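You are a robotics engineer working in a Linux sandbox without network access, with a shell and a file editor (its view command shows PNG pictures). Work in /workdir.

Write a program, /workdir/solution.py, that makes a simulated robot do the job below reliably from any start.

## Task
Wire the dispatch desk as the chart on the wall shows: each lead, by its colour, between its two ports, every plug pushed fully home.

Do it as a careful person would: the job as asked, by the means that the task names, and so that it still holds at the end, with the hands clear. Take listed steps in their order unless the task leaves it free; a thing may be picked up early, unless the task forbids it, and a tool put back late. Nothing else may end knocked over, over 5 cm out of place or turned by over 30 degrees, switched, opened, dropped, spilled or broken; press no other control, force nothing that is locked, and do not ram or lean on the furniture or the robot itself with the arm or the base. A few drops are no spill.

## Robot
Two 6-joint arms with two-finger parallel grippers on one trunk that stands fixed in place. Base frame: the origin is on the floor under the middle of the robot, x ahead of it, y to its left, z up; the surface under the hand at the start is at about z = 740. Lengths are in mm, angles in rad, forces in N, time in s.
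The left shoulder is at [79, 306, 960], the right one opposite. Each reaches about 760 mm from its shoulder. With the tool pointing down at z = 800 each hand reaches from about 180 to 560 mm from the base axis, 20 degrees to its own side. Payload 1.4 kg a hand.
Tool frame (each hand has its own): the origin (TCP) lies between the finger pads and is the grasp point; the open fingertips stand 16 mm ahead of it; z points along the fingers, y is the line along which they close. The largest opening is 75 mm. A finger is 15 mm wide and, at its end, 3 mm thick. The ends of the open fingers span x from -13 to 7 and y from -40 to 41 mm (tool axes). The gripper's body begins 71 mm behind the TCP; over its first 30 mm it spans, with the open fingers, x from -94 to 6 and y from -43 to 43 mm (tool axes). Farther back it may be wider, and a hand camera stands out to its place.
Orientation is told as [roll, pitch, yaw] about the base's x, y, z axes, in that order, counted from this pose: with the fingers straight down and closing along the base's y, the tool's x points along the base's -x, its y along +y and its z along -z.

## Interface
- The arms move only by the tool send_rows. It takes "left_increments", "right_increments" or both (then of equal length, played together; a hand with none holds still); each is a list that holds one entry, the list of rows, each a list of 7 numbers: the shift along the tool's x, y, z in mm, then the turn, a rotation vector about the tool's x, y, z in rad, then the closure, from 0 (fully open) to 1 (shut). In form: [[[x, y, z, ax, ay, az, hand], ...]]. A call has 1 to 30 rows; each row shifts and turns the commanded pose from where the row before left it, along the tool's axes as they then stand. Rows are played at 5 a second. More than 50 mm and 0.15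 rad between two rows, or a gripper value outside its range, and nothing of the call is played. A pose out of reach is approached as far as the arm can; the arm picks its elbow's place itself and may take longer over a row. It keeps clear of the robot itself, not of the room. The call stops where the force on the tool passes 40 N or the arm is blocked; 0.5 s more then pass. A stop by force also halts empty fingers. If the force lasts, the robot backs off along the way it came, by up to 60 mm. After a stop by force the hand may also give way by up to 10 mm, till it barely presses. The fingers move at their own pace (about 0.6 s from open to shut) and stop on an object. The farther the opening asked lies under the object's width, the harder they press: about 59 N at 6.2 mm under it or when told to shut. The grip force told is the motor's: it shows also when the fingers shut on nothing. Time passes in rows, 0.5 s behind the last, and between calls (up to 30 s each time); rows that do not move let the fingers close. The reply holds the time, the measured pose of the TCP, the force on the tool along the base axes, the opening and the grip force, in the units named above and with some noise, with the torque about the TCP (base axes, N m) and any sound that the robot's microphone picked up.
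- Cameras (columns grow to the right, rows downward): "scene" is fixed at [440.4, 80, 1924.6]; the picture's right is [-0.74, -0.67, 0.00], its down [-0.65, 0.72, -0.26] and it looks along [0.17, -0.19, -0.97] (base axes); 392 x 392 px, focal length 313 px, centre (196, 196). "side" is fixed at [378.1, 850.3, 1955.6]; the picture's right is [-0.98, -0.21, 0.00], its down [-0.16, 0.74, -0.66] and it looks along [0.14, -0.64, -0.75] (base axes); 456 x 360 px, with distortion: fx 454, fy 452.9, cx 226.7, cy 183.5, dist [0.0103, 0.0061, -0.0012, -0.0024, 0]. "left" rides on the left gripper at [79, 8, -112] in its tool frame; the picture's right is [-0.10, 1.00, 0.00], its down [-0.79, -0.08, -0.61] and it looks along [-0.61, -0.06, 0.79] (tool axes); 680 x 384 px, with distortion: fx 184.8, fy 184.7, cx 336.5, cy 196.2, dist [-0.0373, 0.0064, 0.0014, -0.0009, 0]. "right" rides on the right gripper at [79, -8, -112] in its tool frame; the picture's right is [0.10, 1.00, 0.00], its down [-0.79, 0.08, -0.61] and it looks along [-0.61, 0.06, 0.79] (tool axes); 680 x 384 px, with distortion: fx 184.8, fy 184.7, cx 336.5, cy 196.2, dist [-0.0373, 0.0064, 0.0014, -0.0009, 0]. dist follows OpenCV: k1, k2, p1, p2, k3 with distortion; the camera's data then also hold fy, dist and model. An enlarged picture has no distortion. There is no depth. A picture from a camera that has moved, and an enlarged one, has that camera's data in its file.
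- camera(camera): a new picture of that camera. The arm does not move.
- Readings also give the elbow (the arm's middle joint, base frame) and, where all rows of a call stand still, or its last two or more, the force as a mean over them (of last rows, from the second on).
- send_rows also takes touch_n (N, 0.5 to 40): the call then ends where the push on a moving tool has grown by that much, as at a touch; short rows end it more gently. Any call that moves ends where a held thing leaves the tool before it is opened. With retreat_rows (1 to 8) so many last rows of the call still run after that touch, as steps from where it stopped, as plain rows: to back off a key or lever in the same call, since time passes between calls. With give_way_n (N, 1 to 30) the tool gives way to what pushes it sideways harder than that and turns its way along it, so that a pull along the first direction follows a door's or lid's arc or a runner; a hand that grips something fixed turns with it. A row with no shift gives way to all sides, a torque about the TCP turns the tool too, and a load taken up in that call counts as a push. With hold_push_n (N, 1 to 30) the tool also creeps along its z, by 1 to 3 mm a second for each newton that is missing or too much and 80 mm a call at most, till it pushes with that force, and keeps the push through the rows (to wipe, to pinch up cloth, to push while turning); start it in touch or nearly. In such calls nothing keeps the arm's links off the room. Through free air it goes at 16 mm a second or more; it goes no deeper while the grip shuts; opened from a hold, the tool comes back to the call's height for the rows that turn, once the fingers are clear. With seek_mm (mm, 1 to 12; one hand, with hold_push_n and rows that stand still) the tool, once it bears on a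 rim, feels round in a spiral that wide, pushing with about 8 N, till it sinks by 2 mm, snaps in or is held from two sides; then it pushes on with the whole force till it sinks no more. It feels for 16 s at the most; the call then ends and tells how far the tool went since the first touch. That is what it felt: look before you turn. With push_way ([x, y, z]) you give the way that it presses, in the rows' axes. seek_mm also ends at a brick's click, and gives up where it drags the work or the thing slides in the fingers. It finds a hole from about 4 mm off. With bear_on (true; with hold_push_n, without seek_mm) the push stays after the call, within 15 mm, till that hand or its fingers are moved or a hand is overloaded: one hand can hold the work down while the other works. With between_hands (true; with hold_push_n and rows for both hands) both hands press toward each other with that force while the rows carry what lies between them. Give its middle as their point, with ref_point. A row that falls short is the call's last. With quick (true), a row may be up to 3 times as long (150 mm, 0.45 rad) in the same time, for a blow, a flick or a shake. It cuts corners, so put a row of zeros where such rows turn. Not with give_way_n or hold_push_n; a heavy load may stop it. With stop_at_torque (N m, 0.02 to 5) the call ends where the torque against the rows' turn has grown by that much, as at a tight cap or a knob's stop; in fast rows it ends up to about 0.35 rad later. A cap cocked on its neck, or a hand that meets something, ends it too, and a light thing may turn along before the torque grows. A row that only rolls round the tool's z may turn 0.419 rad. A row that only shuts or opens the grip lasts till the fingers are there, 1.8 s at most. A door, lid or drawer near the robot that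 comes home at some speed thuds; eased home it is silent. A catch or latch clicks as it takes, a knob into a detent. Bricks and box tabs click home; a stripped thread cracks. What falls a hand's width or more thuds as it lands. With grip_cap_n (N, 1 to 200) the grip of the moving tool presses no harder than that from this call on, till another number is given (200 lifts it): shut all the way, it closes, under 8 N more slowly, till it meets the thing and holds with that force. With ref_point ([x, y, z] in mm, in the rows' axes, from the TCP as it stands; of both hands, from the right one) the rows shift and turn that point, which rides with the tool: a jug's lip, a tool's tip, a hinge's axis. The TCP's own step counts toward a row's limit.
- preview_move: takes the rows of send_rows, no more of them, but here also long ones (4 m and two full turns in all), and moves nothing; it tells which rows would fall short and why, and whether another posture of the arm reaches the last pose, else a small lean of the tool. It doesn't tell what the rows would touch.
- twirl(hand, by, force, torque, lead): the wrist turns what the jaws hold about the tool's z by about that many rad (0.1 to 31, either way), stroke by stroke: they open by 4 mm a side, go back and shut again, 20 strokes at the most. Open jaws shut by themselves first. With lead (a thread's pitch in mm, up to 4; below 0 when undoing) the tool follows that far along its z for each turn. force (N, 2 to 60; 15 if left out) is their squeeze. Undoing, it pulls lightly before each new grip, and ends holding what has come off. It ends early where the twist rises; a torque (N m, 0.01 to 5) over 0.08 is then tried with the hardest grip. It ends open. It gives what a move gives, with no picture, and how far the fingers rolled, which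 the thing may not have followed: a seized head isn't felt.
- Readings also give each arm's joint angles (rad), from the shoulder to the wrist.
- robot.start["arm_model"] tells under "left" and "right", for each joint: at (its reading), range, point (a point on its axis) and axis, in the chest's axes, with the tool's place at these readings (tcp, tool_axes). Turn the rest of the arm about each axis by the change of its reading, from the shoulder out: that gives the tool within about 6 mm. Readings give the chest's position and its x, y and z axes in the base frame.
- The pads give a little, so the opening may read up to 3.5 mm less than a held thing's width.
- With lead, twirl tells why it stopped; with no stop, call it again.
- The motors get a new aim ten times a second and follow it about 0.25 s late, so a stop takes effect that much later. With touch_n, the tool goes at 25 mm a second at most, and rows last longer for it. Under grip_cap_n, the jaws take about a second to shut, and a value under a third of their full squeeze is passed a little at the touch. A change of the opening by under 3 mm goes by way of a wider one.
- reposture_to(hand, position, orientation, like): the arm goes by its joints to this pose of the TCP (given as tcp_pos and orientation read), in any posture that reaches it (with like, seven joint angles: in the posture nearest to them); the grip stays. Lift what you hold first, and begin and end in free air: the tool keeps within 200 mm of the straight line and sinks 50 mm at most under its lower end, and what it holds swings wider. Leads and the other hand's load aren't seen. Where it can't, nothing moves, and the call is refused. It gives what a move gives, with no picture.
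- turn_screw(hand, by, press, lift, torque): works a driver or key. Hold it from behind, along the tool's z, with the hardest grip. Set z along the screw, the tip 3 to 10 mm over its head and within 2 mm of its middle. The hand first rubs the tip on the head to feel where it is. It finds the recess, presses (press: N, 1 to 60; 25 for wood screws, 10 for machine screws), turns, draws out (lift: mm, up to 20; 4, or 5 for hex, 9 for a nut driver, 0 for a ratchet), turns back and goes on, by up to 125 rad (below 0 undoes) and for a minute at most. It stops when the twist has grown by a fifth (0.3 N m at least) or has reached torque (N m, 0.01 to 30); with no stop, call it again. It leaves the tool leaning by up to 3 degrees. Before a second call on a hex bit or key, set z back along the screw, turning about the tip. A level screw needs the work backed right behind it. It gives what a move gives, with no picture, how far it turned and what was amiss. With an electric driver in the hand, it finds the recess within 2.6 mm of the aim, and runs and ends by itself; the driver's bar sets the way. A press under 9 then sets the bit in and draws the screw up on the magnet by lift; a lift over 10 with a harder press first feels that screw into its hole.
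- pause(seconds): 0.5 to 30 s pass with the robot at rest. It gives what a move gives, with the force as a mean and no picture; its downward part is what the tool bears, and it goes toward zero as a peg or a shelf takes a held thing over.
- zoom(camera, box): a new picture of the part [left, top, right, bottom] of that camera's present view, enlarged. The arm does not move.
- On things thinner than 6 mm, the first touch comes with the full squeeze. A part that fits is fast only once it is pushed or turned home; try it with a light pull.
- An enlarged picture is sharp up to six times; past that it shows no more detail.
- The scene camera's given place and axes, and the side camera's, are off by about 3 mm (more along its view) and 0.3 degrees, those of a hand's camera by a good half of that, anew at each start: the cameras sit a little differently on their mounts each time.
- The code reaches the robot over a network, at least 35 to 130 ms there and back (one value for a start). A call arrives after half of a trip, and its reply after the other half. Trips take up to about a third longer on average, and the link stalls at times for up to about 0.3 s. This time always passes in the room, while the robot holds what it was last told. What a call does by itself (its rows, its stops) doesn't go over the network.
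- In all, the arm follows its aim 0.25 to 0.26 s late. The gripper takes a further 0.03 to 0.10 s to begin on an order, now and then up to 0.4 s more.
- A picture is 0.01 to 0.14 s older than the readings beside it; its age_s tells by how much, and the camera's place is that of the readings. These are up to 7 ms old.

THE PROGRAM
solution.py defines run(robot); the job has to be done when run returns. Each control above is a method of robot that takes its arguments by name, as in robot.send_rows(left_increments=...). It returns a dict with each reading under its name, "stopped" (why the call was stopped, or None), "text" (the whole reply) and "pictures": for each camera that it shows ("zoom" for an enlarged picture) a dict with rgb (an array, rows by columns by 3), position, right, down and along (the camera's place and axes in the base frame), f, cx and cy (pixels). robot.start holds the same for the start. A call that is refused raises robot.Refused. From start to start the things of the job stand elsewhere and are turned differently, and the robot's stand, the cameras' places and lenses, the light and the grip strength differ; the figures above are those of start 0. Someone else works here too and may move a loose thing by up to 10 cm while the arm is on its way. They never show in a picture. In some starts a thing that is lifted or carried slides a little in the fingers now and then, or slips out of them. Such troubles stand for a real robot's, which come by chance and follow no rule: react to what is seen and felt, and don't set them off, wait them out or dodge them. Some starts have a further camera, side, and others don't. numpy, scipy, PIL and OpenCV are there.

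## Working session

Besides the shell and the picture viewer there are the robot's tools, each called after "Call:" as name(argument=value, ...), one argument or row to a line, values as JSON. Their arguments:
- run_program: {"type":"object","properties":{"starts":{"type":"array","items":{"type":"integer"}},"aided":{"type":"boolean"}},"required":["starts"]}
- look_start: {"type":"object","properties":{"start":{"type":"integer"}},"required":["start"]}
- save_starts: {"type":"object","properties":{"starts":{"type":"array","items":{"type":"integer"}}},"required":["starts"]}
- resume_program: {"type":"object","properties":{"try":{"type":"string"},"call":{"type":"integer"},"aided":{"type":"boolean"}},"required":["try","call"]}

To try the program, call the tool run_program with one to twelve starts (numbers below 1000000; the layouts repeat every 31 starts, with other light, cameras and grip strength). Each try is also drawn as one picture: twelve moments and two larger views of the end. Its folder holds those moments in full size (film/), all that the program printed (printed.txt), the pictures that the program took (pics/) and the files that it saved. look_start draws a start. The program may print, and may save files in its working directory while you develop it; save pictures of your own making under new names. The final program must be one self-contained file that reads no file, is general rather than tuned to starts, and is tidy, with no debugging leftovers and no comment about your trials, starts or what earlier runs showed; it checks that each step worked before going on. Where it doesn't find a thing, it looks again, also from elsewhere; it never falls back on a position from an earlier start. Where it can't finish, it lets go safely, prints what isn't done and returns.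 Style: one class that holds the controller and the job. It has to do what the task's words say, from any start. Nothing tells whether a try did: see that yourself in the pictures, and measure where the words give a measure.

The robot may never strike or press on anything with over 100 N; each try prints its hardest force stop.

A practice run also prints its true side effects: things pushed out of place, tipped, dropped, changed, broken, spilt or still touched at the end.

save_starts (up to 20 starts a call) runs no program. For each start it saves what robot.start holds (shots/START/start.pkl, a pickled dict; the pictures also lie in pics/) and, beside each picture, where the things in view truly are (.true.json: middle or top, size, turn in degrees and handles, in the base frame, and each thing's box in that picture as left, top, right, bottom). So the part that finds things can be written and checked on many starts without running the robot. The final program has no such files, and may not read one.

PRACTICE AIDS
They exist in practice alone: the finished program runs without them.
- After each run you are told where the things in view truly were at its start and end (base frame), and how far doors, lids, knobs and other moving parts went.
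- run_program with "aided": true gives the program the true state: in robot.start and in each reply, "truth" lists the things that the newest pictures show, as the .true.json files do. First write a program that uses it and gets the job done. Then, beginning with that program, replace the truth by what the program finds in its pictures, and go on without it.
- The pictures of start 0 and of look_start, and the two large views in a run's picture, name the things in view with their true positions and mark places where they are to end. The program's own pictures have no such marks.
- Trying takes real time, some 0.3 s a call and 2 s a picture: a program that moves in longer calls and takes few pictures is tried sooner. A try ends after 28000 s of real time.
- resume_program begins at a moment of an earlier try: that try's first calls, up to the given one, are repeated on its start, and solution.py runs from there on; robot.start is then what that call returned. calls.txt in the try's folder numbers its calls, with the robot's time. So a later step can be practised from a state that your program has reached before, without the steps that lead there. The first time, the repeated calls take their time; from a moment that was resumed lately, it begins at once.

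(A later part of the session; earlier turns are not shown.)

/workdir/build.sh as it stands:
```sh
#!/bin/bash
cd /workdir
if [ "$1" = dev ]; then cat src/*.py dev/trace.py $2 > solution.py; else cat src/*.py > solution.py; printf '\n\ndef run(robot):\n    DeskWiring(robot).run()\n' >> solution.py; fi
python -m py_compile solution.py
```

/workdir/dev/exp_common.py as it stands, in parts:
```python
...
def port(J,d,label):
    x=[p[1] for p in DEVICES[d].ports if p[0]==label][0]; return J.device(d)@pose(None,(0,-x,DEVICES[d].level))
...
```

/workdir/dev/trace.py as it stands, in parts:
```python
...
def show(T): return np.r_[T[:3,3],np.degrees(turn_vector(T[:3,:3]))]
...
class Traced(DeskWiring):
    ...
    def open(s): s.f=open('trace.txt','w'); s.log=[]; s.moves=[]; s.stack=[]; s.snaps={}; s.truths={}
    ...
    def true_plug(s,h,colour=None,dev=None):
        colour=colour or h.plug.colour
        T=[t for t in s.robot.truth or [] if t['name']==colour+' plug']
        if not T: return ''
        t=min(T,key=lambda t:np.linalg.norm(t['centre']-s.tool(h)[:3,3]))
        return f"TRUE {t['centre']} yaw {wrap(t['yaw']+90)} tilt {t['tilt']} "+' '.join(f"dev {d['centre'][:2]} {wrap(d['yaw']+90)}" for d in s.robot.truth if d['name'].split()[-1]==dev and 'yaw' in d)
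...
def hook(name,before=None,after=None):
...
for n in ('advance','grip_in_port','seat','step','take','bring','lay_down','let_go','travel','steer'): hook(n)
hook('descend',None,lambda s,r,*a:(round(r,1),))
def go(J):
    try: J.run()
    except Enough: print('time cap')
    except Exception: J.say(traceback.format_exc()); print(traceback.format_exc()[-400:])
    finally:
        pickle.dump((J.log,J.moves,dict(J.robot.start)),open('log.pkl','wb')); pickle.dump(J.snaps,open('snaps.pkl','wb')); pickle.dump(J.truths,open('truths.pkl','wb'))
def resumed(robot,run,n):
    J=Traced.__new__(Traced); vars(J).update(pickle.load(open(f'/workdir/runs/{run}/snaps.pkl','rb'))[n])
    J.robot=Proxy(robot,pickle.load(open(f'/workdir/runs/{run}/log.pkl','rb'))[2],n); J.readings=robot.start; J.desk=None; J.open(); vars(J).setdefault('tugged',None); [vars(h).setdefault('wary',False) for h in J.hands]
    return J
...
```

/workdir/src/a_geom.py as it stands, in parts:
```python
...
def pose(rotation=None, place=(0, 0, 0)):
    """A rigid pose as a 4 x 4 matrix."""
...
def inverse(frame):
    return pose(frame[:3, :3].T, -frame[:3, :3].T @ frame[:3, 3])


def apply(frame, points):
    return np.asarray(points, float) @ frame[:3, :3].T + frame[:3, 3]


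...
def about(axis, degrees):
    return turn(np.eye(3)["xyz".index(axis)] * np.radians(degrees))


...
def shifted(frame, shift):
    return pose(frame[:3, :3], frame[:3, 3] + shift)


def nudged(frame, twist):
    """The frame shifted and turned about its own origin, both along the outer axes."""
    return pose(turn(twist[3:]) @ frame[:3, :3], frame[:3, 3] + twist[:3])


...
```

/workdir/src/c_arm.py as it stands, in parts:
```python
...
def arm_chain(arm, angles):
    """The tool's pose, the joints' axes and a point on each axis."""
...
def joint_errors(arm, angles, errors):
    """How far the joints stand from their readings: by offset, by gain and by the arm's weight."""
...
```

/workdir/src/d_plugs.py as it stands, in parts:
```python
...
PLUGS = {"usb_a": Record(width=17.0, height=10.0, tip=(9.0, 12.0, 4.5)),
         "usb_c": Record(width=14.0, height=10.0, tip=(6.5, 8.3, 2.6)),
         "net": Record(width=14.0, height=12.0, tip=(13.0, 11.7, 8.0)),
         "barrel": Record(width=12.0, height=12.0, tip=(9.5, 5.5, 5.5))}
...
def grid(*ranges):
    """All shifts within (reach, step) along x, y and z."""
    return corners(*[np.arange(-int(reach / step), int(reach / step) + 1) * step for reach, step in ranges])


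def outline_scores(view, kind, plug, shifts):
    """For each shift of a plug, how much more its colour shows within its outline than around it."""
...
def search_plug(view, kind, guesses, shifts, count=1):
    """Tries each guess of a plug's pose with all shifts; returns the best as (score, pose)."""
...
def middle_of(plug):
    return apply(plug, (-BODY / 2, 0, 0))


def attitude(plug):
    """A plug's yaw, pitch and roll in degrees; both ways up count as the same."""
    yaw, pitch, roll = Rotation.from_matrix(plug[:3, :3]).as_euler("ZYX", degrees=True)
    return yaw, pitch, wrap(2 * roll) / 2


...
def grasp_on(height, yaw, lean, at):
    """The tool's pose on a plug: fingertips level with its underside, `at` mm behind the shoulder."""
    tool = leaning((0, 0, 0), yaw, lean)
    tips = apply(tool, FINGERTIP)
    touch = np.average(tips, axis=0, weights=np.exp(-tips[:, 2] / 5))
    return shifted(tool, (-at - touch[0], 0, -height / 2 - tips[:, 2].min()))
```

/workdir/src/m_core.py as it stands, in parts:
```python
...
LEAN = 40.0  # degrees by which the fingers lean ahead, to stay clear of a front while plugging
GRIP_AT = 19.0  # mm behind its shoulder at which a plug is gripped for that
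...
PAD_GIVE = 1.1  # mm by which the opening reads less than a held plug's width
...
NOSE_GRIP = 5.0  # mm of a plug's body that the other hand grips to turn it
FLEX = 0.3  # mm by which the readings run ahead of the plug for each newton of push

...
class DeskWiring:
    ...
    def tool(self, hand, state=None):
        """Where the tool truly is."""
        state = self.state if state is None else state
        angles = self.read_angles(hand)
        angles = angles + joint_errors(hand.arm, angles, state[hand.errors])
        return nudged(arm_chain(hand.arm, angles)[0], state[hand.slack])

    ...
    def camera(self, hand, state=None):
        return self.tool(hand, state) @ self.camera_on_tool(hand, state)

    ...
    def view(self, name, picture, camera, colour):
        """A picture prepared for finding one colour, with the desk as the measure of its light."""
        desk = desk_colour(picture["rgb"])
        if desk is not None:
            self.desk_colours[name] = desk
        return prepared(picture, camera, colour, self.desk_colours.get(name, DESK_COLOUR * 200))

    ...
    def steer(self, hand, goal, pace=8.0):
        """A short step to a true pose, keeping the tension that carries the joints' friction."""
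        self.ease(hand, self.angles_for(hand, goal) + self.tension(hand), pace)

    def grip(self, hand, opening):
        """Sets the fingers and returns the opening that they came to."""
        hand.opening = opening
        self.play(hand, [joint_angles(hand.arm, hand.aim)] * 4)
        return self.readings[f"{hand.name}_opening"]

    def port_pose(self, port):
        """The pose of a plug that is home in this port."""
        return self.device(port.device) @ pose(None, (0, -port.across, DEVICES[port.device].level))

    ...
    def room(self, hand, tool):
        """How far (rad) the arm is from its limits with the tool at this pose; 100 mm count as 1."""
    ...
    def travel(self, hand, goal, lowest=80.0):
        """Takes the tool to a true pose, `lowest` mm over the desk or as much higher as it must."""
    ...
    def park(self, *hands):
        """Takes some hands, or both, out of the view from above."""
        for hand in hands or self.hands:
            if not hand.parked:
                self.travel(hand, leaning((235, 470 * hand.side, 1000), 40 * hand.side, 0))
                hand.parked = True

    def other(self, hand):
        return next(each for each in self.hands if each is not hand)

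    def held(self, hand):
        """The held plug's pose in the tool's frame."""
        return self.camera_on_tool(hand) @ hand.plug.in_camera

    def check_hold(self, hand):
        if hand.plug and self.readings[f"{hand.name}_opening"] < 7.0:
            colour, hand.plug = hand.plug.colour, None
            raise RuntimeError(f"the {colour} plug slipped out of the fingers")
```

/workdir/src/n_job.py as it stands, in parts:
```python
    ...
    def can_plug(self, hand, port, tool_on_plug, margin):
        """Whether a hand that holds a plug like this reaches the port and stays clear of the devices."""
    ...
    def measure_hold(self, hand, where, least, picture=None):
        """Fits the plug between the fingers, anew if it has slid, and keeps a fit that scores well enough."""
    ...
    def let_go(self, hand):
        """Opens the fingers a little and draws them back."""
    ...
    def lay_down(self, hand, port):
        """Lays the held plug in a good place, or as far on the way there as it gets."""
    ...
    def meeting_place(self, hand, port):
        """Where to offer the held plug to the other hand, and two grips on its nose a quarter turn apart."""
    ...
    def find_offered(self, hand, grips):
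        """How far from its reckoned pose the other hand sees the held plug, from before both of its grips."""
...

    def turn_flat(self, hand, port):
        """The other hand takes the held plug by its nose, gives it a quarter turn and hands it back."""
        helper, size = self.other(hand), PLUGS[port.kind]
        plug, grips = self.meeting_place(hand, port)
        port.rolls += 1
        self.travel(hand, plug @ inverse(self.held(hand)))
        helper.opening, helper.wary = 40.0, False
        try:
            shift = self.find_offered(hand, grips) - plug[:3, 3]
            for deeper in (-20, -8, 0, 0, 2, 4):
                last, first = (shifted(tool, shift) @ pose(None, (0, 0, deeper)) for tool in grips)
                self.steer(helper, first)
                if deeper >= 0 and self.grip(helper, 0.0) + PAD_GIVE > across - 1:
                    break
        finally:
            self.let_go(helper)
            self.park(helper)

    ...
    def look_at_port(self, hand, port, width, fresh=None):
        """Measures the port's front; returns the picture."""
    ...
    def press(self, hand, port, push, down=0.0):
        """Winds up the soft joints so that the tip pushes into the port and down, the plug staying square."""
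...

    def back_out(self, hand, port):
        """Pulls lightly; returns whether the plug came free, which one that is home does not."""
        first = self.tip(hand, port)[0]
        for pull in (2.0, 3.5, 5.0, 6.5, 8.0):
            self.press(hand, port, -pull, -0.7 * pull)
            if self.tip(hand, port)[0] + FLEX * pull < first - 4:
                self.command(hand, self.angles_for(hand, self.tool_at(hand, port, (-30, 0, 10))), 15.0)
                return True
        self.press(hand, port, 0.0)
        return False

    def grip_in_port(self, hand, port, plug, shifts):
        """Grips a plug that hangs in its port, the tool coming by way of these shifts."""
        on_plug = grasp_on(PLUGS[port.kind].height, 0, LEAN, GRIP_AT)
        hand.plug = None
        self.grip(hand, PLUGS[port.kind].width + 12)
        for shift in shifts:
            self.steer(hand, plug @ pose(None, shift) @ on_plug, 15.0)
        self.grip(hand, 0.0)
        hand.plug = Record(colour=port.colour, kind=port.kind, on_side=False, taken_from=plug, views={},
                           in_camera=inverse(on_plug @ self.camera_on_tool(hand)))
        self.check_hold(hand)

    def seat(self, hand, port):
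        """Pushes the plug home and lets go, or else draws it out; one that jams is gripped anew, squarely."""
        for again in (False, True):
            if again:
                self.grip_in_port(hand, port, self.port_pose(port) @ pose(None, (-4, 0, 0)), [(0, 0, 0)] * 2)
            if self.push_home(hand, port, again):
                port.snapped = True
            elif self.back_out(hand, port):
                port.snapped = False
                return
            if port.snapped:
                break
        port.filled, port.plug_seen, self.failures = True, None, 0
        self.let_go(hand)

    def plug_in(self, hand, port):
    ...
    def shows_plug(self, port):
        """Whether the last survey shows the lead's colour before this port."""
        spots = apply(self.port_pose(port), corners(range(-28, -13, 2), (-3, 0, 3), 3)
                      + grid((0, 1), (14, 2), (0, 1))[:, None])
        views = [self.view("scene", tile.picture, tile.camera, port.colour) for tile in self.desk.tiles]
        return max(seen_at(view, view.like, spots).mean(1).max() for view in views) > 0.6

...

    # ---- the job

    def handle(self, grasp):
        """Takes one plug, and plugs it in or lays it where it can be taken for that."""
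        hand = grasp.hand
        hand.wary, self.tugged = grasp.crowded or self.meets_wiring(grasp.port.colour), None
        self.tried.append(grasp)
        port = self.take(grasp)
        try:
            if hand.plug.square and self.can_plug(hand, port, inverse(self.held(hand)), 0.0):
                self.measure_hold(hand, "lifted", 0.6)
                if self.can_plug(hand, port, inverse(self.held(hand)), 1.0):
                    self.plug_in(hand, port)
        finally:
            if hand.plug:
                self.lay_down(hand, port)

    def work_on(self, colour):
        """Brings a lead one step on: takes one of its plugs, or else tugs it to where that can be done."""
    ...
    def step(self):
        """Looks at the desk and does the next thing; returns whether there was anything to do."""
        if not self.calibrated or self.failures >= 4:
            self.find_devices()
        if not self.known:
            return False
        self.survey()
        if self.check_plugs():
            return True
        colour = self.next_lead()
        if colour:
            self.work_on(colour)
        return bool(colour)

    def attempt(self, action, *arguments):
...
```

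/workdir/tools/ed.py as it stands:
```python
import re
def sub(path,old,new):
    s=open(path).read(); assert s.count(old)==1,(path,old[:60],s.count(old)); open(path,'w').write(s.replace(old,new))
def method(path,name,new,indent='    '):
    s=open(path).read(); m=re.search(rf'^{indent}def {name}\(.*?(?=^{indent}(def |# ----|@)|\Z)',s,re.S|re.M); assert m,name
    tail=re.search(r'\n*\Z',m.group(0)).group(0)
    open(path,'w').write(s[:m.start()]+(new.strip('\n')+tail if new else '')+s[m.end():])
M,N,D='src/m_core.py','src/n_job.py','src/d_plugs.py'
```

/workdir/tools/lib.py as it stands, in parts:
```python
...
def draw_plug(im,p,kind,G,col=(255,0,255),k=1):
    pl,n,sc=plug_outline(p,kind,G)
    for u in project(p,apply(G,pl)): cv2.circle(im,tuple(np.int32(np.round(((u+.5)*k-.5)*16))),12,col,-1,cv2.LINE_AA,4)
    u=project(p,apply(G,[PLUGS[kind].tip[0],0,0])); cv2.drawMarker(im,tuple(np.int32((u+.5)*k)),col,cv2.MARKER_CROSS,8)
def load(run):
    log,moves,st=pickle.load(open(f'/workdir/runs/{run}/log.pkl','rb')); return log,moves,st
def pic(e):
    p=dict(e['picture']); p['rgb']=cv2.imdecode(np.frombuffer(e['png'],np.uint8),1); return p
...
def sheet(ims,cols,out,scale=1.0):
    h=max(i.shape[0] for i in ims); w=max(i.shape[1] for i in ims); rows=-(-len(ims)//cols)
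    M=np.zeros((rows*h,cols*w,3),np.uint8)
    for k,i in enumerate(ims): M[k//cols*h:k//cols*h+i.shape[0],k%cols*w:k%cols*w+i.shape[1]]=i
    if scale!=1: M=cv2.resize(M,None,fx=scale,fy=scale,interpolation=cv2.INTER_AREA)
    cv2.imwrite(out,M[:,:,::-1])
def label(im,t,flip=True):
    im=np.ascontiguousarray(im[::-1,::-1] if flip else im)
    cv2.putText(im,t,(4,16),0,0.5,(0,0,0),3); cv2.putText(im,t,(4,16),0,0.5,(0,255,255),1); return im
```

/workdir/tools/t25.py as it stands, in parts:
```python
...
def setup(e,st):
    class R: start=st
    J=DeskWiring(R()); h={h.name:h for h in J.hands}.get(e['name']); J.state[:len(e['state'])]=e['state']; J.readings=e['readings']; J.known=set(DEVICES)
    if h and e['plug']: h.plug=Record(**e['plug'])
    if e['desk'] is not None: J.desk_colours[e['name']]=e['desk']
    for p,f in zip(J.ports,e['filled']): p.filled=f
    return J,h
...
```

```bash
cd /workdir && cat > /tmp/e2.py <<'EOF'
exec(open('tools/ed.py').read())
method(N,'turn_flat','''
    def grip_nose(self, helper, tool, across):
        """Closes the fingers on the front of a plug's body, which measures this much across."""
        for back in (20, 8):
            self.steer(helper, tool @ pose(None, (0, 0, -back)), 12.0)
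        for deeper in (0, 2, 4):
            self.steer(helper, tool @ pose(None, (0, 0, deeper)))
            if abs(self.grip(helper, 0.0) + PAD_GIVE - across) < 1.6:
                return
            self.grip(helper, 40.0)
        raise RuntimeError(f"the {helper.name} hand got no hold of the plug")

    def turn_flat(self, hand, port):
        """The other hand takes the held plug by its nose, gives it a quarter turn and hands it back."""
        helper, size = self.other(hand), PLUGS[port.kind]
        plug, grips = self.meeting_place(hand, port)
        port.rolls += 1
        self.travel(hand, plug @ inverse(self.held(hand)))
        helper.opening = 40.0
        try:
            shift = self.find_offered(hand, grips) - plug[:3, 3]
            last, first = (shifted(tool, shift) for tool in grips)
            self.grip_nose(helper, first, size.width if abs(first[2, 1]) > 0.5 else size.height)
            self.grip(hand, 32.0)
            for pace in (20.0, 8.0):
                self.steer(helper, last, pace)
            width = self.grip(hand, 0.0) + PAD_GIVE
        finally:
            self.let_go(helper)
            self.park(helper)
        self.check_hold(hand)
        hand.plug.on_side = width < (size.width + size.height) / 2
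''')
sub(N,'''                self.measure_hold(hand, "lifted", 0.6)
                if self.can_plug(hand, port, inverse(self.held(hand)), 1.0):
                    self.plug_in(hand, port)
''','''                if hand.plug.on_side:
                    self.turn_flat(hand, port)
                if not hand.plug.on_side:
                    self.measure_hold(hand, "lifted", 0.6)
                    if self.can_plug(hand, port, inverse(self.held(hand)), 1.0):
                        self.plug_in(hand, port)
''')
# --- follow-through and last round
sub(N,'''    def back_out(self, hand, port):''','''    def press_tight(self, hand, port):
        """Presses a plug the rest of its way, for it snaps a little before it is home, and lets go."""
        for push in (9, 15, 15, 15, 0):
            self.press(hand, port, push, 1.1 * max(0, push - 5))
        self.let_go(hand)

    def back_out(self, hand, port):''')
sub(N,'''        port.filled, port.plug_seen, self.failures = True, None, 0
        self.let_go(hand)
''','''        self.to_tighten = [other for other in self.ports if other.filled]
        port.filled, port.plug_seen, self.failures = True, None, 0
        self.press_tight(hand, port)
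''')
method(N,'inspect','''
    def look_at_seated(self, port):
        """Brings a hand before a port; returns it, and the pose of the plug there if that stands out."""
        on_plug = grasp_on(PLUGS[port.kind].height, 0, LEAN, GRIP_AT)
        hand = max(self.hands, key=lambda each: self.room(each, self.port_pose(port) @ on_plug))
        self.park(self.other(hand))
        hand.opening, hand.wary = 40.0, True
        self.travel(hand, self.port_pose(port) @ pose(None, (-25, 0, 75)) @ on_plug)
        picture = self.look_at_port(hand, port, 200)
        if not picture:
            self.calibrated = False
            raise RuntimeError(f"the {port.device} is not where it was")
        home = self.port_pose(port)
        score, plug = search_plug(self.view(hand.name, picture, self.camera(hand), port.colour), port.kind,
                                  [home @ pose(about("z", yaw), (-5, 0, 0)) for yaw in range(-12, 13, 4)],
                                  grid((7, 0.5), (2, 0.5), (0, 1)) @ home[:3, :3].T)[0]
        return hand, plug if score > 0.4 else None

    def inspect(self, port):
        """Looks closely at a plug that may have come loose, and pushes it home again if it still hangs in.

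        One that shows from above but does not stand out from its device is tried with the fingers.
        """
        port.inspected = True
        hand, plug = self.look_at_seated(port)
        if plug is None or (inverse(self.port_pose(port)) @ plug)[0, 3] < -2.5:
            snapped, port.snapped, port.filled = port.snapped, False, False
            if plug is not None or self.shows_plug(port):
                self.grip_in_port(hand, port, plug, FROM_ABOVE)
                port.snapped = snapped
                self.seat(hand, port)
                if hand.plug:
                    self.lay_down(hand, port)

    def tighten(self, port):
        """Presses a plug home once more, as later work may have eased it out by tugging at its lead."""
        hand, plug = self.look_at_seated(port)
        self.in_doubt.append(port)
        self.grip_in_port(hand, port, plug, FROM_ABOVE)
        self.press_tight(hand, port)
        self.in_doubt.pop()
''')
sub(N,'''        on_plug = grasp_on(PLUGS[port.kind].height, 0, LEAN, GRIP_AT)
        hand.plug = None
''','''        on_plug = grasp_on(PLUGS[port.kind].height, 0, LEAN, GRIP_AT)
        plug, hand.plug = self.port_pose(port) if plug is None else plug, None
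''')
sub(M,'FLEX = 0.3 ','FROM_ABOVE = ((-10, 0, 25), (-3, 0, 8), (0, 0, 0))  # the way of the fingers to a plug in its port\nFLEX = 0.3 ')
sub(N,'''        if colour:
            self.work_on(colour)
        return bool(colour)
''','''        if colour:
            self.work_on(colour)
        return bool(colour) or self.tighten_plugs()
''')
sub(N,'''    # ---- the job

''','''    def tighten_plugs(self):
        """Goes along the plugs that went in before the last one; returns whether there were any."""
        self.to_tighten = [port for port in self.to_tighten if port.filled]
        any_left = bool(self.to_tighten)
        self.to_tighten.sort(key=lambda port: self.port_pose(port)[1, 3])
        while self.to_tighten and "pop" not in self.heard:
            self.tighten(self.to_tighten.pop())
        return any_left

    # ---- the job

''')
sub('dev/trace.py',"hook('descend'","""hook('tighten',_i)
hook('turn_flat',lambda s,h,p:(h.name,),lambda s,r,h,p:(h.plug.on_side,))
hook('meeting_place',None,lambda s,r,h,p:(middle_of(r[0]),np.round(attitude(r[0])),[np.round(g[:3,0],1) for g in r[1]]))
hook('find_offered',None,lambda s,r,h,g:(r-(s.tool(h)@s.held(h))[:3,3],s.true_plug(h)))
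hook('grip_nose'); hook('press_tight')
hook('look_at_seated',None,lambda s,r,p:(r[0].name,None if r[1] is None else show(inverse(s.port_pose(p))@r[1])))
hook('descend'""")
sub('dev/trace.py',"vars(J).setdefault('tugged',None);","vars(J).setdefault('to_tighten',[]);")
EOF
python /tmp/e2.py; cat > dev/x.py <<'EOF'
def run(robot): go(resumed(robot,'023_start9035',238))
EOF
./build.sh dev dev/x.py; python tools/story.py 023_start9035 | head -30; grep -n "" runs/023_start9035/calls.txt | sed -n 236,241p | cut -c1-150
```

```text
023_start9035
28/90 find_devices -> 477.6 16:
31/90 black power R 20 0 14 0 10 116 326 21 113: h.86 d-1.3 w10.5 LAY 299 69 746 120 0 0 r 60  d0.6
57/132 black power R 40 0 19 0 10 0 300 68 116: h.93 d0.2 w10.5 m1.2. m1.2. m1.3. OK
96/190 black computer L 40 0 19 0 6 35 245 -254 -101: h.91 d-0.3 w10.1 m1.5. m0.7. m0.7. OK
138/248 yellow computer R 40 0 19 0 10 27 318 -312 -91: h.99 d-0.5 w13.3 m2.0. m1.9. m2.1 OK
189/306 yellow power R 40 0 23 0 6 CR 156 292 -15 81: h.99(p1 r-90) d0.7 d0.7 w10.9 LAY 320 37 749 60 0 -38 r 97  d1.5
242/370 yellow power R 40 0 19 0 10 0 304 50 86: h.97(p-0 r-84) d0.9 w11.3 LAY 320 20 749 60 0 -38 r 123  d3.3
284/422 yellow power R 40 0 19 0 10 3 283 46 95: h.96(p7 r-56) h.95(p7 r-56) d0.2 w11.3 LAY 320 37 749 120 0 38 r 119  d6.1
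331/480 yellow power R 40 0 19 0 10 0 317 60 92: h.97(p-2 r-89) d0.4 w11.3 LAY 320 37 749 120 0 38 r 128  d6.2
372/532 yellow power R 40 0 19 0 10 0 329 59 92: h.95(p-1 r-89) d0.1 w11.3 LAY 320 37 749 60 0 -38 r 118  d3.3
412/583 yellow power R 46 0 19 0 10 54 302 44 97: h.93(p-1 r-89) d1.2 w11.3 LAY 331 37 749 60 0 -38 r 141  d3.9
448/629 yellow power R 46 0 19 0 10 54 319 48 88: h.95(p1 r-89) d0.6 w11.3 LAY 320 37 749 120 0 38 r 130  d6
488/683 yellow power R 40 0 23 0 10 100 318 55 96: h.96(p-1 r-89) d0.4 w11.3 LAY 320 37 749 120 0 38 r 113  d5.7
531/737 yellow power R 46 0 19 0 10 54 329 63 94: h.95(p-1 r-89) d0.1 w11.3 LAY 320 37 749 60 0 -38 r 110  d4.2
569/786 yellow power R 40 0 23 0 10 100 307 45 94: h.96(p-1 r-90) d1 w11.3 LAY 309 37 749 60 0 -38 r 125  d4.2
605/834 yellow power R 46 0 19 0 10 56 292 47 102: h.94(p-1 r-89) d1.2 w11.3 LAY 320 37 749 120 0 38 r 112  d6.5
647/889 white scale R 40 0 19 0 10 16 257 -329 -89: h.99 d-0.3 w12.9 m2.0. m1.7. m1.6 OK
703/952 white computer R 40 0 19 0 10 0 247 -110 106: h.83 d1.2 w15.6 m1.2. m1.6. m1.4.. m1.5. OK
773/1031 yellow power R 46 0 19 0 10 150 320 52 94: h.96(p-1 r-89) d0.9 w11.3 LAY 320 37 749 120 0 38 r 126  d7.6
814/1085 red printer R 46 0 19 0 10 6 281 12 92: h.98 d2.4 w10.1 m1.6. m1.6. m1.7. OK
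872/1149 red power L 40 0 19 0 10 0 281 -102 -91: h.98 d0.3 w10.5 m2.1. m1.8. m1.9 OK
933/1216 green printer L -20 0 14 0 10 125 358 93 85: h.9 d-0.8 w12.9 LAY 375 241 745 40 0 0 l 103  d-3.9
974/1268 green printer L 40 0 19 0 10 0 375 247 52: h.99 d-1.2 w12.9 m2.1. m1.9. m2. OK
1028/1327 tug green 340.1 -222.4 : d-0.9 w2
1051/1357 green computer R 40 0 19 0 10 22 380 -172 -70: h d-1.4 w16 m1.8 ! ['stopped in row 1 (right hand): the held thing left the t !!the green plug slipped out of the fin
1074/1391 green computer R 40 0 19 0 10 60 382 -184 -66: h d-1.4 w16 m1.7. m1.8. m1.9. OK
1130/1452 yellow power R 40 0 19 0 10 0 291 74 118: h.95(p-1 r82) d1.2 w11.3 LAY 298 37 749 60 0 -38 r 139  d4.7
1171/1503 yellow power R 46 0 19 0 10 54 282 41 105: h.93(p-1 r77) d1.8 w11.3 LAY 320 37 749 60 0 -38 r 104  d4.6
1211/1554 yellow power R 46 0 19 0 10 150 306 41 90: h.93(p-1 r75) d1.6 w11.3 LAY 298 20 749 120 0 38 r 102  d9.2 !!something held the right arm back ! ['right hand out of reach, approached as far as the arm ca
236:236 361.9 s send_rows
237:237 363.3 s send_rows
238:238 364.9 s send_rows
239:239 370.5 s send_rows
240:240 370.6 s zoom
241:241 370.7 s zoom
```

Call:
resume_program(
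  try="023_start9035",
  call=238,
  aided=true,
)

```text
start 9035: the program ran to its end; ended at 1273 s after 733 calls; force stops 0; side effects: none; picture: runs/026_start9035/film.png
truly, at the start (base frame, mm): white lead middle [263.0, -178.0, 743.0]; white plug middle [261.0, -32.0, 745.0], turned 1.0 degrees; white plug middle [265.0, -322.0, 745.0], turned -179.0 degrees; red lead middle [294.0, -160.0, 743.0]; red plug middle [295.0, 16.0, 746.0], turned 0.0 degrees; red plug middle [295.0, -336.0, 746.0], turned -180.0 degrees; yellow lead middle [326.0, -160.0, 743.0]; yellow plug middle [326.0, -13.0, 746.0], turned 1.0 degrees; yellow plug middle [326.0, -307.0, 746.0], turned 180.0 degrees; black lead middle [345.0, -146.0, 745.0]; black plug middle [332.0, 25.0, 746.0], turned 24.0 degrees; black plug middle [244.0, -277.0, 746.0], turned 118.0 degrees; green lead middle [356.0, -154.0, 742.0]; green plug middle [363.0, 94.0, 745.0], turned -5.0 degrees; green plug middle [360.0, -404.0, 745.0], turned 177.0 degrees; brown order box left inner wall middle [345.0, -480.0, 741.0], turned to -0.0 degrees (shut 90.0, open 0.0)
truly, at the end (base frame, mm): white lead middle [362.0, -250.0, 774.0]; white plug middle [455.0, -214.0, 781.0], turned -91.0 degrees; white plug middle [418.0, -316.0, 780.0], turned -97.0 degrees; red lead middle [368.0, 115.0, 762.0]; red plug middle [466.0, 148.0, 780.0], turned -90.0 degrees; red plug middle [456.0, 70.0, 780.0], turned -90.0 degrees; yellow lead middle [383.0, -44.0, 766.0]; yellow plug middle [457.0, -20.0, 780.0], turned -90.0 degrees; yellow plug middle [458.0, -86.0, 780.0], turned -90.0 degrees; black lead middle [362.0, -49.0, 760.0]; black plug middle [456.0, 24.0, 779.0],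 turned -89.0 degrees; black plug middle [456.0, -129.0, 780.0], turned -89.0 degrees; green lead middle [379.0, 20.0, 756.0]; green plug middle [464.0, 208.0, 780.0], turned -89.0 degrees; green plug middle [456.0, -171.0, 780.0], turned -90.0 degrees; brown order box left front ear middle [276.0, -543.0, 741.0], turned to -0.0 degrees (shut 90.0, open 0.0)
truly, parts that move: brown order box left inner wall turns from 90 (shut) to 0 (open) degrees: -0 at the start, -0 to -0 on the way, -0 at the end; brown order box left front ear turns from 90 (shut) to 0 (open) degrees: -0 at the start, -0 to -0 on the way, -0 at the end
Setback: the left hand got no hold of the plug.
```

```bash
cd /workdir; python tools/story.py 026_start9035; cat tools/raw.sh; tools/raw.sh 026_start9035 240 345 | cut -c1-220; python tools/gaps.py 026
```

```text
026_start9035
242/371 yellow power R 40 0 19 0 10 0 304 50 86: h.97(p-0 r-84) d1.1 w11.3 w10.5 w10.5 w10.5 !!the left hand got no hold of the plug LAY 320 37 749 120 0 -52 r 122  d6.2
314/466 yellow power R 40 0 19 0 10 0 330 47 81: h.97(p-1 r-89) d0.2 w11.3 w10.5 w10.5 w13.3 w13.3 m1.4. m1.7. m1.9. OK
405/582 green printer L -20 0 14 0 10 125 357 93 85: h.99 d-1 w12.9 LAY 386 241 745 40 0 0 l 106  d-4.5
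450/636 green printer L 40 0 19 0 10 0 381 240 42: h.99 d-1 w12.9 m2.1. m1.9. m2.0 OK
504/697 green computer R 20 0 14 0 10 115 338 -220 -81: h d-1.5 w16 LAY 342 -184 745 80 0 0 r 125  d-2.1
562/761 green computer R 40 0 19 0 10 0 345 -183 47: h.99 d-0.9 w16 m2.1. m1.9. m2.0. OK
617/822 red printer R 46 0 19 0 10 6 280 10 84: h.97 d1.7 w10.1 m1.7. m1.6. m1.7 OK
659/878 red power L 40 0 19 0 10 0 284 -117 -99: h.96 d0.3 w10.5 m2.0. m1.7. m1.8. m1.8 OK
735/959 white scale R 40 0 19 0 10 17 256 -329 -89: h.99 d0.1 w12.9 m1.9. m1.7. m1.6. m1.6 OK
787/1028 white computer R 40 0 19 0 10 0 245 -110 106: h.84 d1 w15.6 m1.2. m1.2. m1.8. m1.8. OK. w12.9. w10.1. w10.5. w10.5. w13.3. w13.3. w10.1. w15.6. w12.9
#!/bin/bash
# raw.sh RUN a b [regex]
awk -F'[][ ]' -v a=$2 -v b=$3 '$2>=a && $2<=b' runs/$1/trace.txt | grep -E "${4:-.}" | sed 's/  */ /g; s/\.0\b//g; s/,//g; s/\[ /[/g; s/ -> / /' | cut -c1-170
[242 371] survey [-9.8 -1.7] 197 465 
[242 371] search_from_above yellow (net 304 49 86 m0.83)(net 304 50 86 m0.83) 
[242 371] next_grasp 1 
[242 371] handle yellow power ('right' 40 0 19 0) 10 0 [304. 50.] 86
[244 378] look_at_lying net 0.97 [304.1 51.1 751.1] [85. -0. -84.] TRUE [311 53 748] yaw -95 tilt 90 
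[251 388] descend 1.1 
[252 389] grip 0 11.3 z 1.3 [-0.3 0.5 0.3] 
[253 391] turn_flat right
[253 391] meeting_place [360. -25. 850.] [90. -30. 0.] [array([-0.  0.5 -0.9]) array([-1. 0. 0.])] 
[266 407] find_offered [-1.9 5.2 0.4] TRUE [367 -19 851] yaw -179 tilt 119 
[270 412] grip 0 10.5 z 116.2 [-1 0.7 -0.1] 
[271 414] grip 40 40.6 z 116.1 [-0.1 0.8 0.1] 
[273 417] grip 0 10.5 z 115.5 [-0.5 0.2 -0.5] 
[274 418] grip 40 39.8 z 115.4 [0.7 -0.5 -0.4] 
[276 421] grip 0 10.5 z 115 [0.6 0.8 0.1] 
[277 422] grip 40 39.8 z 114.3 [-0.1 -0.9 0.2] 
[277 422] SETBACK the left hand got no hold of the plug
[278 424] grip 40 39.8 z 114.4 [-1.1 0.4 0.2] 
[280 430] resting_place [320. 37. 749.] [120. 0. -52.] r 122 
[306 454] descend 6.2 
[307 455] grip 23.3 23.4 z 15.1 [-1.1 0.2 1.7] 
[309 459] grip 35.4 35.5 z 45.9 [-0.2 0.3 -0.6] 
[314 466] survey [-9.8 -1.7] 197 465 
[314 466] search_from_above yellow (net 330 48 82 m0.81)(net 330 47 81 m0.86) 
[314 466] next_grasp 1 
[314 466] handle yellow power ('right' 40 0 19 0) 10 0 [330. 47.] 81
[316 475] look_at_lying net 0.97 [330.8 48.8 750.5] [81. -1. -89.] TRUE [338 52 747] yaw -14 tilt 90 
[324 485] descend 0.2 
[325 487] grip 0 11.3 z 0.5 [-0.7 0.6 0.6] 
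[326 488] turn_flat right
[326 488] meeting_place [360. -25. 850.] [90. -30. 0.] [array([-0.  0.5 -0.9]) array([-1. 0. 0.])] 
[339 505] find_offered [-1.9 5.2 1.2] TRUE [367 -18 852] yaw -180 tilt 121 
[343 510] grip 0 10.5 z 117.2 [-0.8 0.8 -0.9] 
[344 512] grip 40 39.8 z 116.7 [-0.9 0.7 -0.2] 
before 13 [(4.5, 1)]
before 9 [(3.5, 1), (4.5, 1)]
before 9.5 [(4.75, 1)]
after 13 [(0.5, 1)]
after 9 [(0.5, 2)]
after 9.5 [(0.75, 1)]
end 13 [(0.5, 1)]
end 9 [(-0.5, 1), (0.5, 1)]
end 9.5 [(-0.25, 1)]
[]
```

```bash
cd /workdir && cat tools/pics.py tools/story.py tools/gaps.py tools/t25.py
```

```text
from lib import *
log,moves,st=load(sys.argv[1]); ns=list(map(int,sys.argv[2:])) 
sheet([label(pic(e)['rgb'],f"{e['n']} {e['name']} {e['stack'][-1]}") for e in log if e['n'] in ns or (not ns and e['stack'][-1]=='find_devices')],3,'view/a.png',float(os.environ.get('S',0.7)))
# one line per step
import sys,re
for run in sys.argv[1:]:
    print(run); line=''
    for l in open(f'runs/{run}/trace.txt'):
        m=re.match(r'\[(\d+) (\d+)\]\s*(.*)',l)
        if not m: continue
        n,t,r=m.groups(); r=re.sub(r'\.0\b','',re.sub(r' +',' ',r))
        if r.startswith(('handle','tug ','inspect','find_devices')) and not r.startswith('inspect ->'):
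            if line: print(line)
            r=re.sub(r"[\[\]\(\)',]|\.(?!\d)",'',r).replace('right','R').replace('left','L').replace('CROWDED','CR')
            line=f"{n}/{t} "+re.sub(' +',' ',r[7:] if r.startswith('handle') else r[:24])+':'
        elif r.startswith('look_at_lying'): w=r.split(); a=re.findall(r'\[([^\]]*)\]',r)[1].replace('.','').split(); line+=f" h{w[3][1:]}"+(f"(p{a[1]} r{a[2]})" if max(abs(int(a[1])),abs(int(a[2])))>12 else '')
        elif r.startswith('grip -> 0 '): line+=' w'+r.split()[3]
        elif r.startswith('descend'): line+=' d'+r.split()[2]
        elif r.startswith('measure_hold'): line+=' m'+r.split()[2][:3]
        elif r.startswith('look_at_port'): line+='.' if 'True' in r[:22] else '?'
        elif r.startswith('look_at_fingers') and 'False' in r: line+=' f?'
        elif r.startswith('push_home'): line+=' OK' if 'True' in r else ' MISS'
        elif r.startswith('back_out -> False'): line+=' HELD'
        elif r.startswith('resting') and re.match(r'\[\d+ \d+\]    ',l): line+=' LAY'+re.sub(r'[\[\]\.]|cpu.*','',r[16:]).replace('  ',' ')
        elif r.startswith('search_by_hand'): line+=' BYHAND'
        elif r.startswith('SETBACK'): line+=' !!'+r[8:45]
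        elif r.startswith('!') and 'snap' not in r: line+=' '+r[:60]
    print(line)
# gaps.py PREFIX... : true gap (mm short of home) before snap, after snap and at the end, for power/computer ports
import glob,re,sys,pickle,collections,numpy as np
tip={'red':9.5,'black':9.5,'yellow':13,'green':9,'white':9}
B=collections.defaultdict(list); A=collections.defaultdict(list); Z=collections.defaultdict(list); D=[]
for r in sorted(sum((glob.glob(f'runs/{p}_start*') for p in sys.argv[1:]),[])):
    T=pickle.load(open(r+'/truths.pkl','rb')); end=T[max(T)]
    cx=[d['centre'][0] for t in T.values() for d in t if 'computer' in d['name']]; face=470 if cx[0]<570 else 520
    snap=False; last=None
    for l in open(r+'/trace.txt'):
        m=re.search(r'(?:handle|inspect) (\w+) (\w+)',l)
        if m: c,dev=m.groups()
        if 'heard: snap' in l: snap=True; before=last
        m=re.search(r'press -> F ([-\d.]+).*TRUE \[([-\d.]+), ([-\d.]+)',l)
        if m and dev in('power','computer'):
            d=re.search(r'dev \[([-\d.]+)',l); f=float(d[1])-75 if d and dev=='computer' else face
            last=f-(38-tip[c])/2-float(m[2])
            if snap and float(m[1])==0:
                B[tip[c]].append(before); A[tip[c]].append(last)
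                e=[p for p in end if p['name']==c+' plug' and abs(p['centre'][1]-float(m[3]))<8]
                if e:
                    g=(cx[-1]-75 if dev=='computer' else face)-(38-tip[c])/2-e[0]['centre'][0]; Z[tip[c]].append(g)
                    if g>1 or (before or 9)<2: D.append((r[5:],l.split()[0],c,dev,before,last,g))
        if 'push_home' in l: snap=False
for n,X in (('before',B),('after',A),('end',Z)):
    for k,v in X.items(): print(n,k,sorted(collections.Counter(v).items(),key=lambda x:x[0] or 0))
print(D)
from lib import *
def setup(e,st):
    class R: start=st
    J=DeskWiring(R()); h={h.name:h for h in J.hands}.get(e['name']); J.state[:len(e['state'])]=e['state']; J.readings=e['readings']; J.known=set(DEVICES)
    if h and e['plug']: h.plug=Record(**e['plug'])
    if e['desk'] is not None: J.desk_colours[e['name']]=e['desk']
    for p,f in zip(J.ports,e['filled']): p.filled=f
    return J,h
if __name__=='__main__':
    ims=[];seen={}
    for s in (1,3):
        log,moves,st=load(f'011_start{s}')
        for e in log:
            if e['stack'][-1:]==['measure_hold']:
                k=(e['plug']['colour'],e['plug']['kind'],'first' if e['stack'][-2]=='handle' else e['port']['device'])
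                if k in seen or (k[2]!='first' and k[0]!='black'): continue
                seen[k]=1; J,h=setup(e,st); p=pic(e); q=J.measure_hold(h,p); im=p['rgb'].copy(); draw_plug(im,p,k[1],h.plug.in_camera)
                ims.append(label(im[40:340,190:490],f"{s} {e['n']} {k[0]} {k[2]} {q:.2f}"))
    sheet(ims,4,'view/a.png')
```

```bash
cd /workdir && cat tools/lib.py; tools/raw.sh 026_start9035 344 404 | cut -c1-220; cat > tools/off.py <<'EOF'
# off.py RUN...: views of the helper
from t25 import *
np.set_printoptions(precision=1,suppress=True,linewidth=200)
ims=[]
for run in sys.argv[1:]:
    log,moves,st=load(run)
    for e in log:
        if e['stack'][-1:]==['find_offered']:
            J,h=setup(e,st); o=J.other(h); p=pic(e); im=p['rgb'].copy(); k=e['port']['kind']
            P=J.tool(o)@inverse(grasp_on(PLUGS[k].width,0,40,19))@pose(about('x',90))
            draw_plug(im,p,k,inverse(e['camera'])@P); ims.append(label(im,f"{run} {e['n']}"))
sheet(ims,2,'view/a.png')
EOF
python tools/off.py 026_start9035
```

```text
from common import *
import time,os
for f in sorted(glob.glob('/workdir/src/*.py')): pass
exec(''.join(open(f).read() for f in sorted(glob.glob('/workdir/src/*.py'))))
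def draw_plug(im,p,kind,G,col=(255,0,255),k=1):
    pl,n,sc=plug_outline(p,kind,G)
    for u in project(p,apply(G,pl)): cv2.circle(im,tuple(np.int32(np.round(((u+.5)*k-.5)*16))),12,col,-1,cv2.LINE_AA,4)
    u=project(p,apply(G,[PLUGS[kind].tip[0],0,0])); cv2.drawMarker(im,tuple(np.int32((u+.5)*k)),col,cv2.MARKER_CROSS,8)
def load(run):
    log,moves,st=pickle.load(open(f'/workdir/runs/{run}/log.pkl','rb')); return log,moves,st
def pic(e):
    p=dict(e['picture']); p['rgb']=cv2.imdecode(np.frombuffer(e['png'],np.uint8),1); return p
def true_plug(e,colour,near):
    T=[t for t in e['truth'] or [] if t['name']==colour+' plug']
    return min(T,key=lambda t:np.linalg.norm(t['centre']-near)) if T else None
def sheet(ims,cols,out,scale=1.0):
    h=max(i.shape[0] for i in ims); w=max(i.shape[1] for i in ims); rows=-(-len(ims)//cols)
    M=np.zeros((rows*h,cols*w,3),np.uint8)
    for k,i in enumerate(ims): M[k//cols*h:k//cols*h+i.shape[0],k%cols*w:k%cols*w+i.shape[1]]=i
    if scale!=1: M=cv2.resize(M,None,fx=scale,fy=scale,interpolation=cv2.INTER_AREA)
    cv2.imwrite(out,M[:,:,::-1])
def label(im,t,flip=True):
    im=np.ascontiguousarray(im[::-1,::-1] if flip else im)
    cv2.putText(im,t,(4,16),0,0.5,(0,0,0),3); cv2.putText(im,t,(4,16),0,0.5,(0,255,255),1); return im
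[344 512] grip 40 39.8 z 116.7 [-0.9 0.7 -0.2] 
[346 514] grip 0 10.5 z 116 [-0.5 -0.8 1.1] 
[347 516] grip 40 39.8 z 116 [-0.9 0.3 1.7] 
[349 519] grip 0 13.3 z 114.7 [0.7 0.4 -1] 
[350 520] grip 32 32.4 z 99.7 [1.4 -0.8 0.2] 
[353 526] grip 0 13.3 z 99.1 [-2.4 -0.2 -0.2] 
[354 528] grip 25.3 25 z 109.3 [0.4 -0.9 -1] 
[356 534] turn_flat False 
[357 534] measure_hold 1.41 [31.9 -0. -8.8 0. -2.3 -0.7] 
[376 549] track ['power' 'computer'] 
[376 549] look_at_port True [-47.5 -31. 22.6] [465.5 19.3 -0.3] TRUE [397 -51 802] yaw 1 tilt 90 
[376 549] measure_hold 1.73 [32. -0. -8.8 -0. -2.3 -0.7] 
[382 557] track ['power'] 
[382 557] look_at_port True [-8.3 1.1 4.3] [465.5 18.9 -0.3] TRUE [435 -19 784] yaw 1 tilt 90 
[382 557] measure_hold 1.92 [31.9 -0. -8.8 -0. -1.6 -0.7] 
[385 560] track ['power'] 
[385 560] look_at_port True [-3.6 0.4 1.7] [465.4 18.9 -0.3] TRUE [440 -20 782] yaw 1 tilt 90 
[385 560] aim [0. 0. 0.4] [-3.6 0.4 1.7] [-0.7 -1 0.8] TRUE [440 -20 782] yaw 1 tilt 90 cpu 1.6
[389 565] feed [4.4 -0.5 -0.9] [-3.2 -1.4 0.3] TRUE [447 -21 780] yaw 2 tilt 89 
[390 566] press F 5 [9.9 -1.3 0.2] [0.3 -0.8 -0.3] [-3.2 2.7 1.4] TRUE [452 -20 779] yaw 1 tilt 91 
[391 566] press F 8 [10.7 -1.7 -0.8] [0.3 -0.5 -0.1] [-10.5 -3.2 2.6] TRUE [452 -21 780] yaw 2 tilt 91 
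[392 567] press F 11 [12.3 -2.6 -1.4] [0.3 -0.3 -0.1] [-10.5 0.8 7.3] TRUE [453 -21 780] yaw 2 tilt 91 
[393 568] ! ['heard: snap']
[393 568] press F 13 [16.2 -2.9 -1.6] [0.7 -0.8 -0.2] [-12.6 0.7 7.6] TRUE [457 -21 779] yaw 2 tilt 91 
[394 569] press F 0 [14.2 -1. -1.4] [0.7 0.2 0.4] [-4.7 -2.2 0.2] TRUE [457 -21 780] yaw 2 tilt 91 
[394 569] push_home True 
[395 570] press F 9 [16. -2.2 -0.9] [0.7 -0.1 0. ] [-11.6 -1.3 3.8] TRUE [457 -21 780] yaw 2 tilt 91 
[396 571] press F 15 [16.6 -3.3 -1.7] [0.6 -0.1 -0.1] [-14.9 0.7 10.2] TRUE [457 -21 780] yaw 2 tilt 91 
[397 572] press F 15 [16.5 -3.3 -2. ] [0.5 0. -0. ] [-14.9 -0.2 11.2] TRUE [457 -21 780] yaw 2 tilt 91 
[398 572] press F 15 [16.5 -3.3 -2. ] [0.5 0. -0.1] [-15 -1.6 10.5] TRUE [457 -21 780] yaw 2 tilt 91 
[399 573] press F 0 [13.6 0.1 -0.9] [0.6 0.4 0.3] [2 1.5 -0.8] TRUE [457 -21 780] yaw 2 tilt 91 
[400 575] grip 25.3 25 z 31.3 [-0.7 -0.2 0.9] 
```

View /workdir/view/a.png

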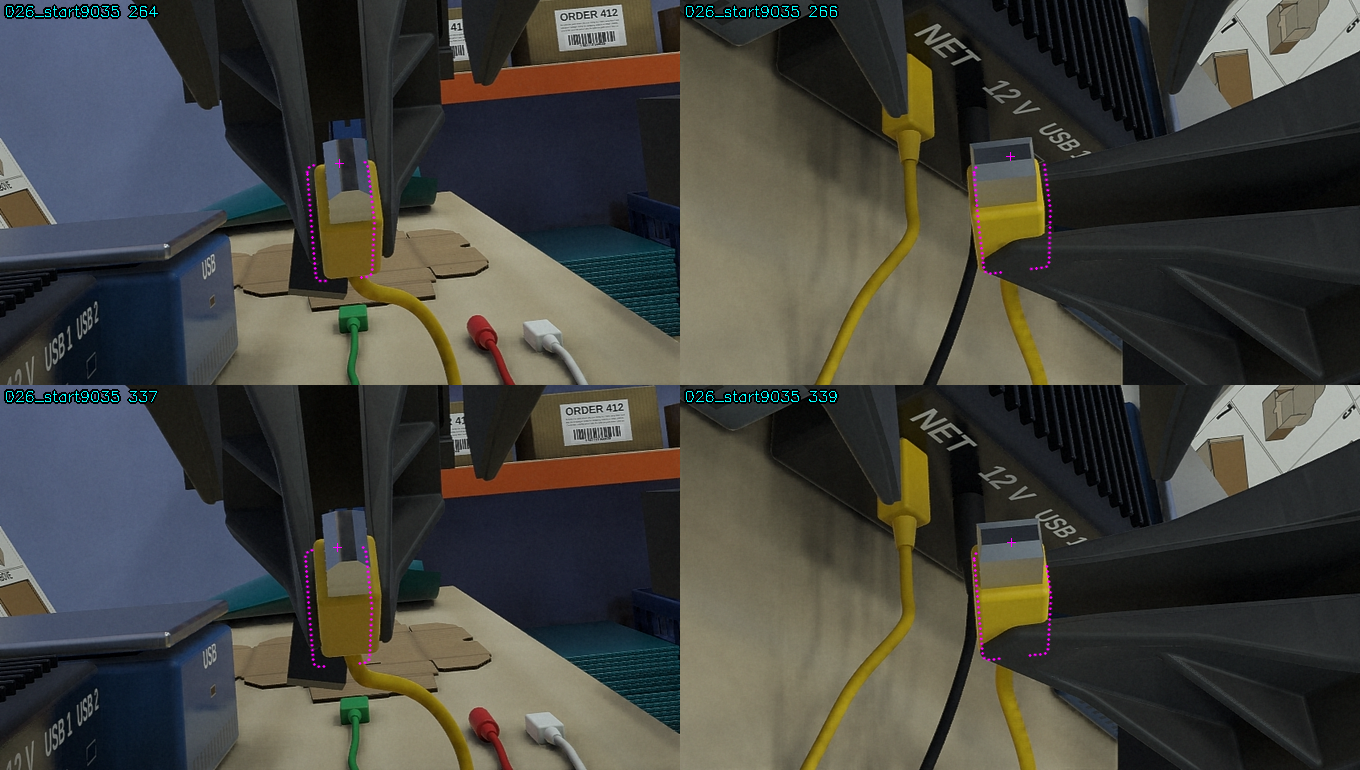

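```bash
cd /workdir && cat > tools/t75.py <<'EOF'
from t25 import *
np.set_printoptions(precision=1,suppress=True,linewidth=200)
run=sys.argv[1]; log,moves,st=load(run); T=pickle.load(open(f'runs/{run}/truths.pkl','rb'))
E=[e for e in log if e['stack'][-1:]==['find_offered']]
for e0,e in zip(E[::2],E[1::2]):
    k=e['port']['kind']; c=e['port']['colour']; sh=grid((15,1),(15,1),(15,1)); S=[]
    for x in (e0,e):
        J,h=setup(x,st); o=J.other(h); P=J.tool(o)@inverse(grasp_on(PLUGS[k].width,0,40,19))
        v=J.view(h.name,pic(x),x['camera'],c); S.append(outline_scores(v,k,P@pose(about('x',90)),sh@P[:3,:3].T))
    s=np.sum(S,0); print('best',sh[s.argmax()],[round(float(a[s.argmax()]),2) for a in S],[round(float(a.max()),2) for a in S],'by depth',np.array([s[sh[:,0]==d].max()*50 for d in range(-8,9,2)]).round())
    for m in moves:
        if e['n']<m[0]<e['n']+16 and m[1]==h.name:
            a=m[4]; t=nudged(arm_chain(h.arm,a+joint_errors(h.arm,a,J.state[h.errors]))[0],J.state[h.slack])
            print(m[0],m[2][-1],apply(inverse(P)@t,(0,0,16.7)),m[7],[(p['centre'],p['tilt']) for p in T[m[0]] if p['name']==c+' plug' and p['centre'][2]>800])
EOF
python tools/t75.py 026_start9035
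```

```text
best [ 5.  2. -1.] [0.72, 0.49] [0.73, 0.55] by depth [44. 49. 45. 48. 55. 55. 59. 57. 55.]
267 steer [21.6  1.4 -0.9] 40.2 [([367.0, -19.0, 851.0], 119)]
268 steer [ 6.6  3.6 -2.6] 40.2 [([367.0, -19.0, 851.0], 119)]
269 steer [-0.7  0.5 -1.4] 40.2 [([367.0, -19.0, 851.0], 119)]
270 grip [-1.5 -0.2 -0.7] 10.5 [([366.0, -19.0, 851.0], 119)]
271 grip [-1.1  0.6 -1.1] 40.6 [([366.0, -19.0, 851.0], 119)]
272 steer [-2.1  0.8 -1.4] 40.6 [([366.0, -19.0, 851.0], 119)]
273 grip [-2.8  0.9 -0.8] 10.5 [([366.0, -19.0, 850.0], 119)]
274 grip [-2.8  0.9 -0.9] 39.8 [([366.0, -19.0, 850.0], 119)]
275 steer [-2.9  1.  -0.9] 39.8 [([366.0, -19.0, 850.0], 119)]
276 grip [-2.9  2.7 -1.2] 10.5 [([366.0, -19.0, 850.0], 119)]
277 grip [-3.4  2.9 -1.8] 39.8 [([366.0, -19.0, 850.0], 119)]
278 grip [-3.3  2.9 -1.8] 39.8 [([366.0, -19.0, 850.0], 119)]
279 let_go [30.   4.3 14.9] 39.8 [([366.0, -19.0, 850.0], 119)]
280 travel [ 476.5  124.4 -129.9] 39.8 [([366.0, -19.0, 850.0], 119)]
best [5. 2. 0.] [0.81, 0.47] [0.83, 0.56] by depth [43. 44. 48. 49. 53. 56. 63. 62. 62.]
340 steer [21.8  1.6  0. ] 39.8 [([367.0, -18.0, 852.0], 121)]
341 steer [ 8.3  3.5 -1.8] 39.8 [([367.0, -18.0, 852.0], 121)]
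342 steer [-0.2  2.2  0.7] 39.8 [([367.0, -18.0, 852.0], 121)]
343 grip [-0.7  2.1  0.8] 10.5 [([367.0, -18.0, 852.0], 121)]
344 grip [-0.7  2.2  0.1] 39.8 [([367.0, -18.0, 852.0], 121)]
345 steer [-1.4  0.5  0.1] 39.8 [([367.0, -18.0, 852.0], 121)]
346 grip [-1.8  1.2 -0.1] 10.5 [([367.0, -19.0, 851.0], 120)]
347 grip [-1.6  1.  -0.2] 39.8 [([367.0, -19.0, 851.0], 120)]
348 steer [-3.9  2.  -2.4] 39.8 [([367.0, -19.0, 851.0], 120)]
349 grip [-4.   2.5 -0.2] 13.3 [([367.0, -19.0, 850.0], 120)]
351 steer [-1.   2.  -4.8] 13.3 [([367.0, -14.0, 848.0], 122)]
352 steer [ 0.   1.7 -1.9] 13.3 [([367.0, -15.0, 851.0], 121)]
354 grip [ 0.1  1.8 -1.8] 25.0 [([366.0, -15.0, 851.0], 121)]
```

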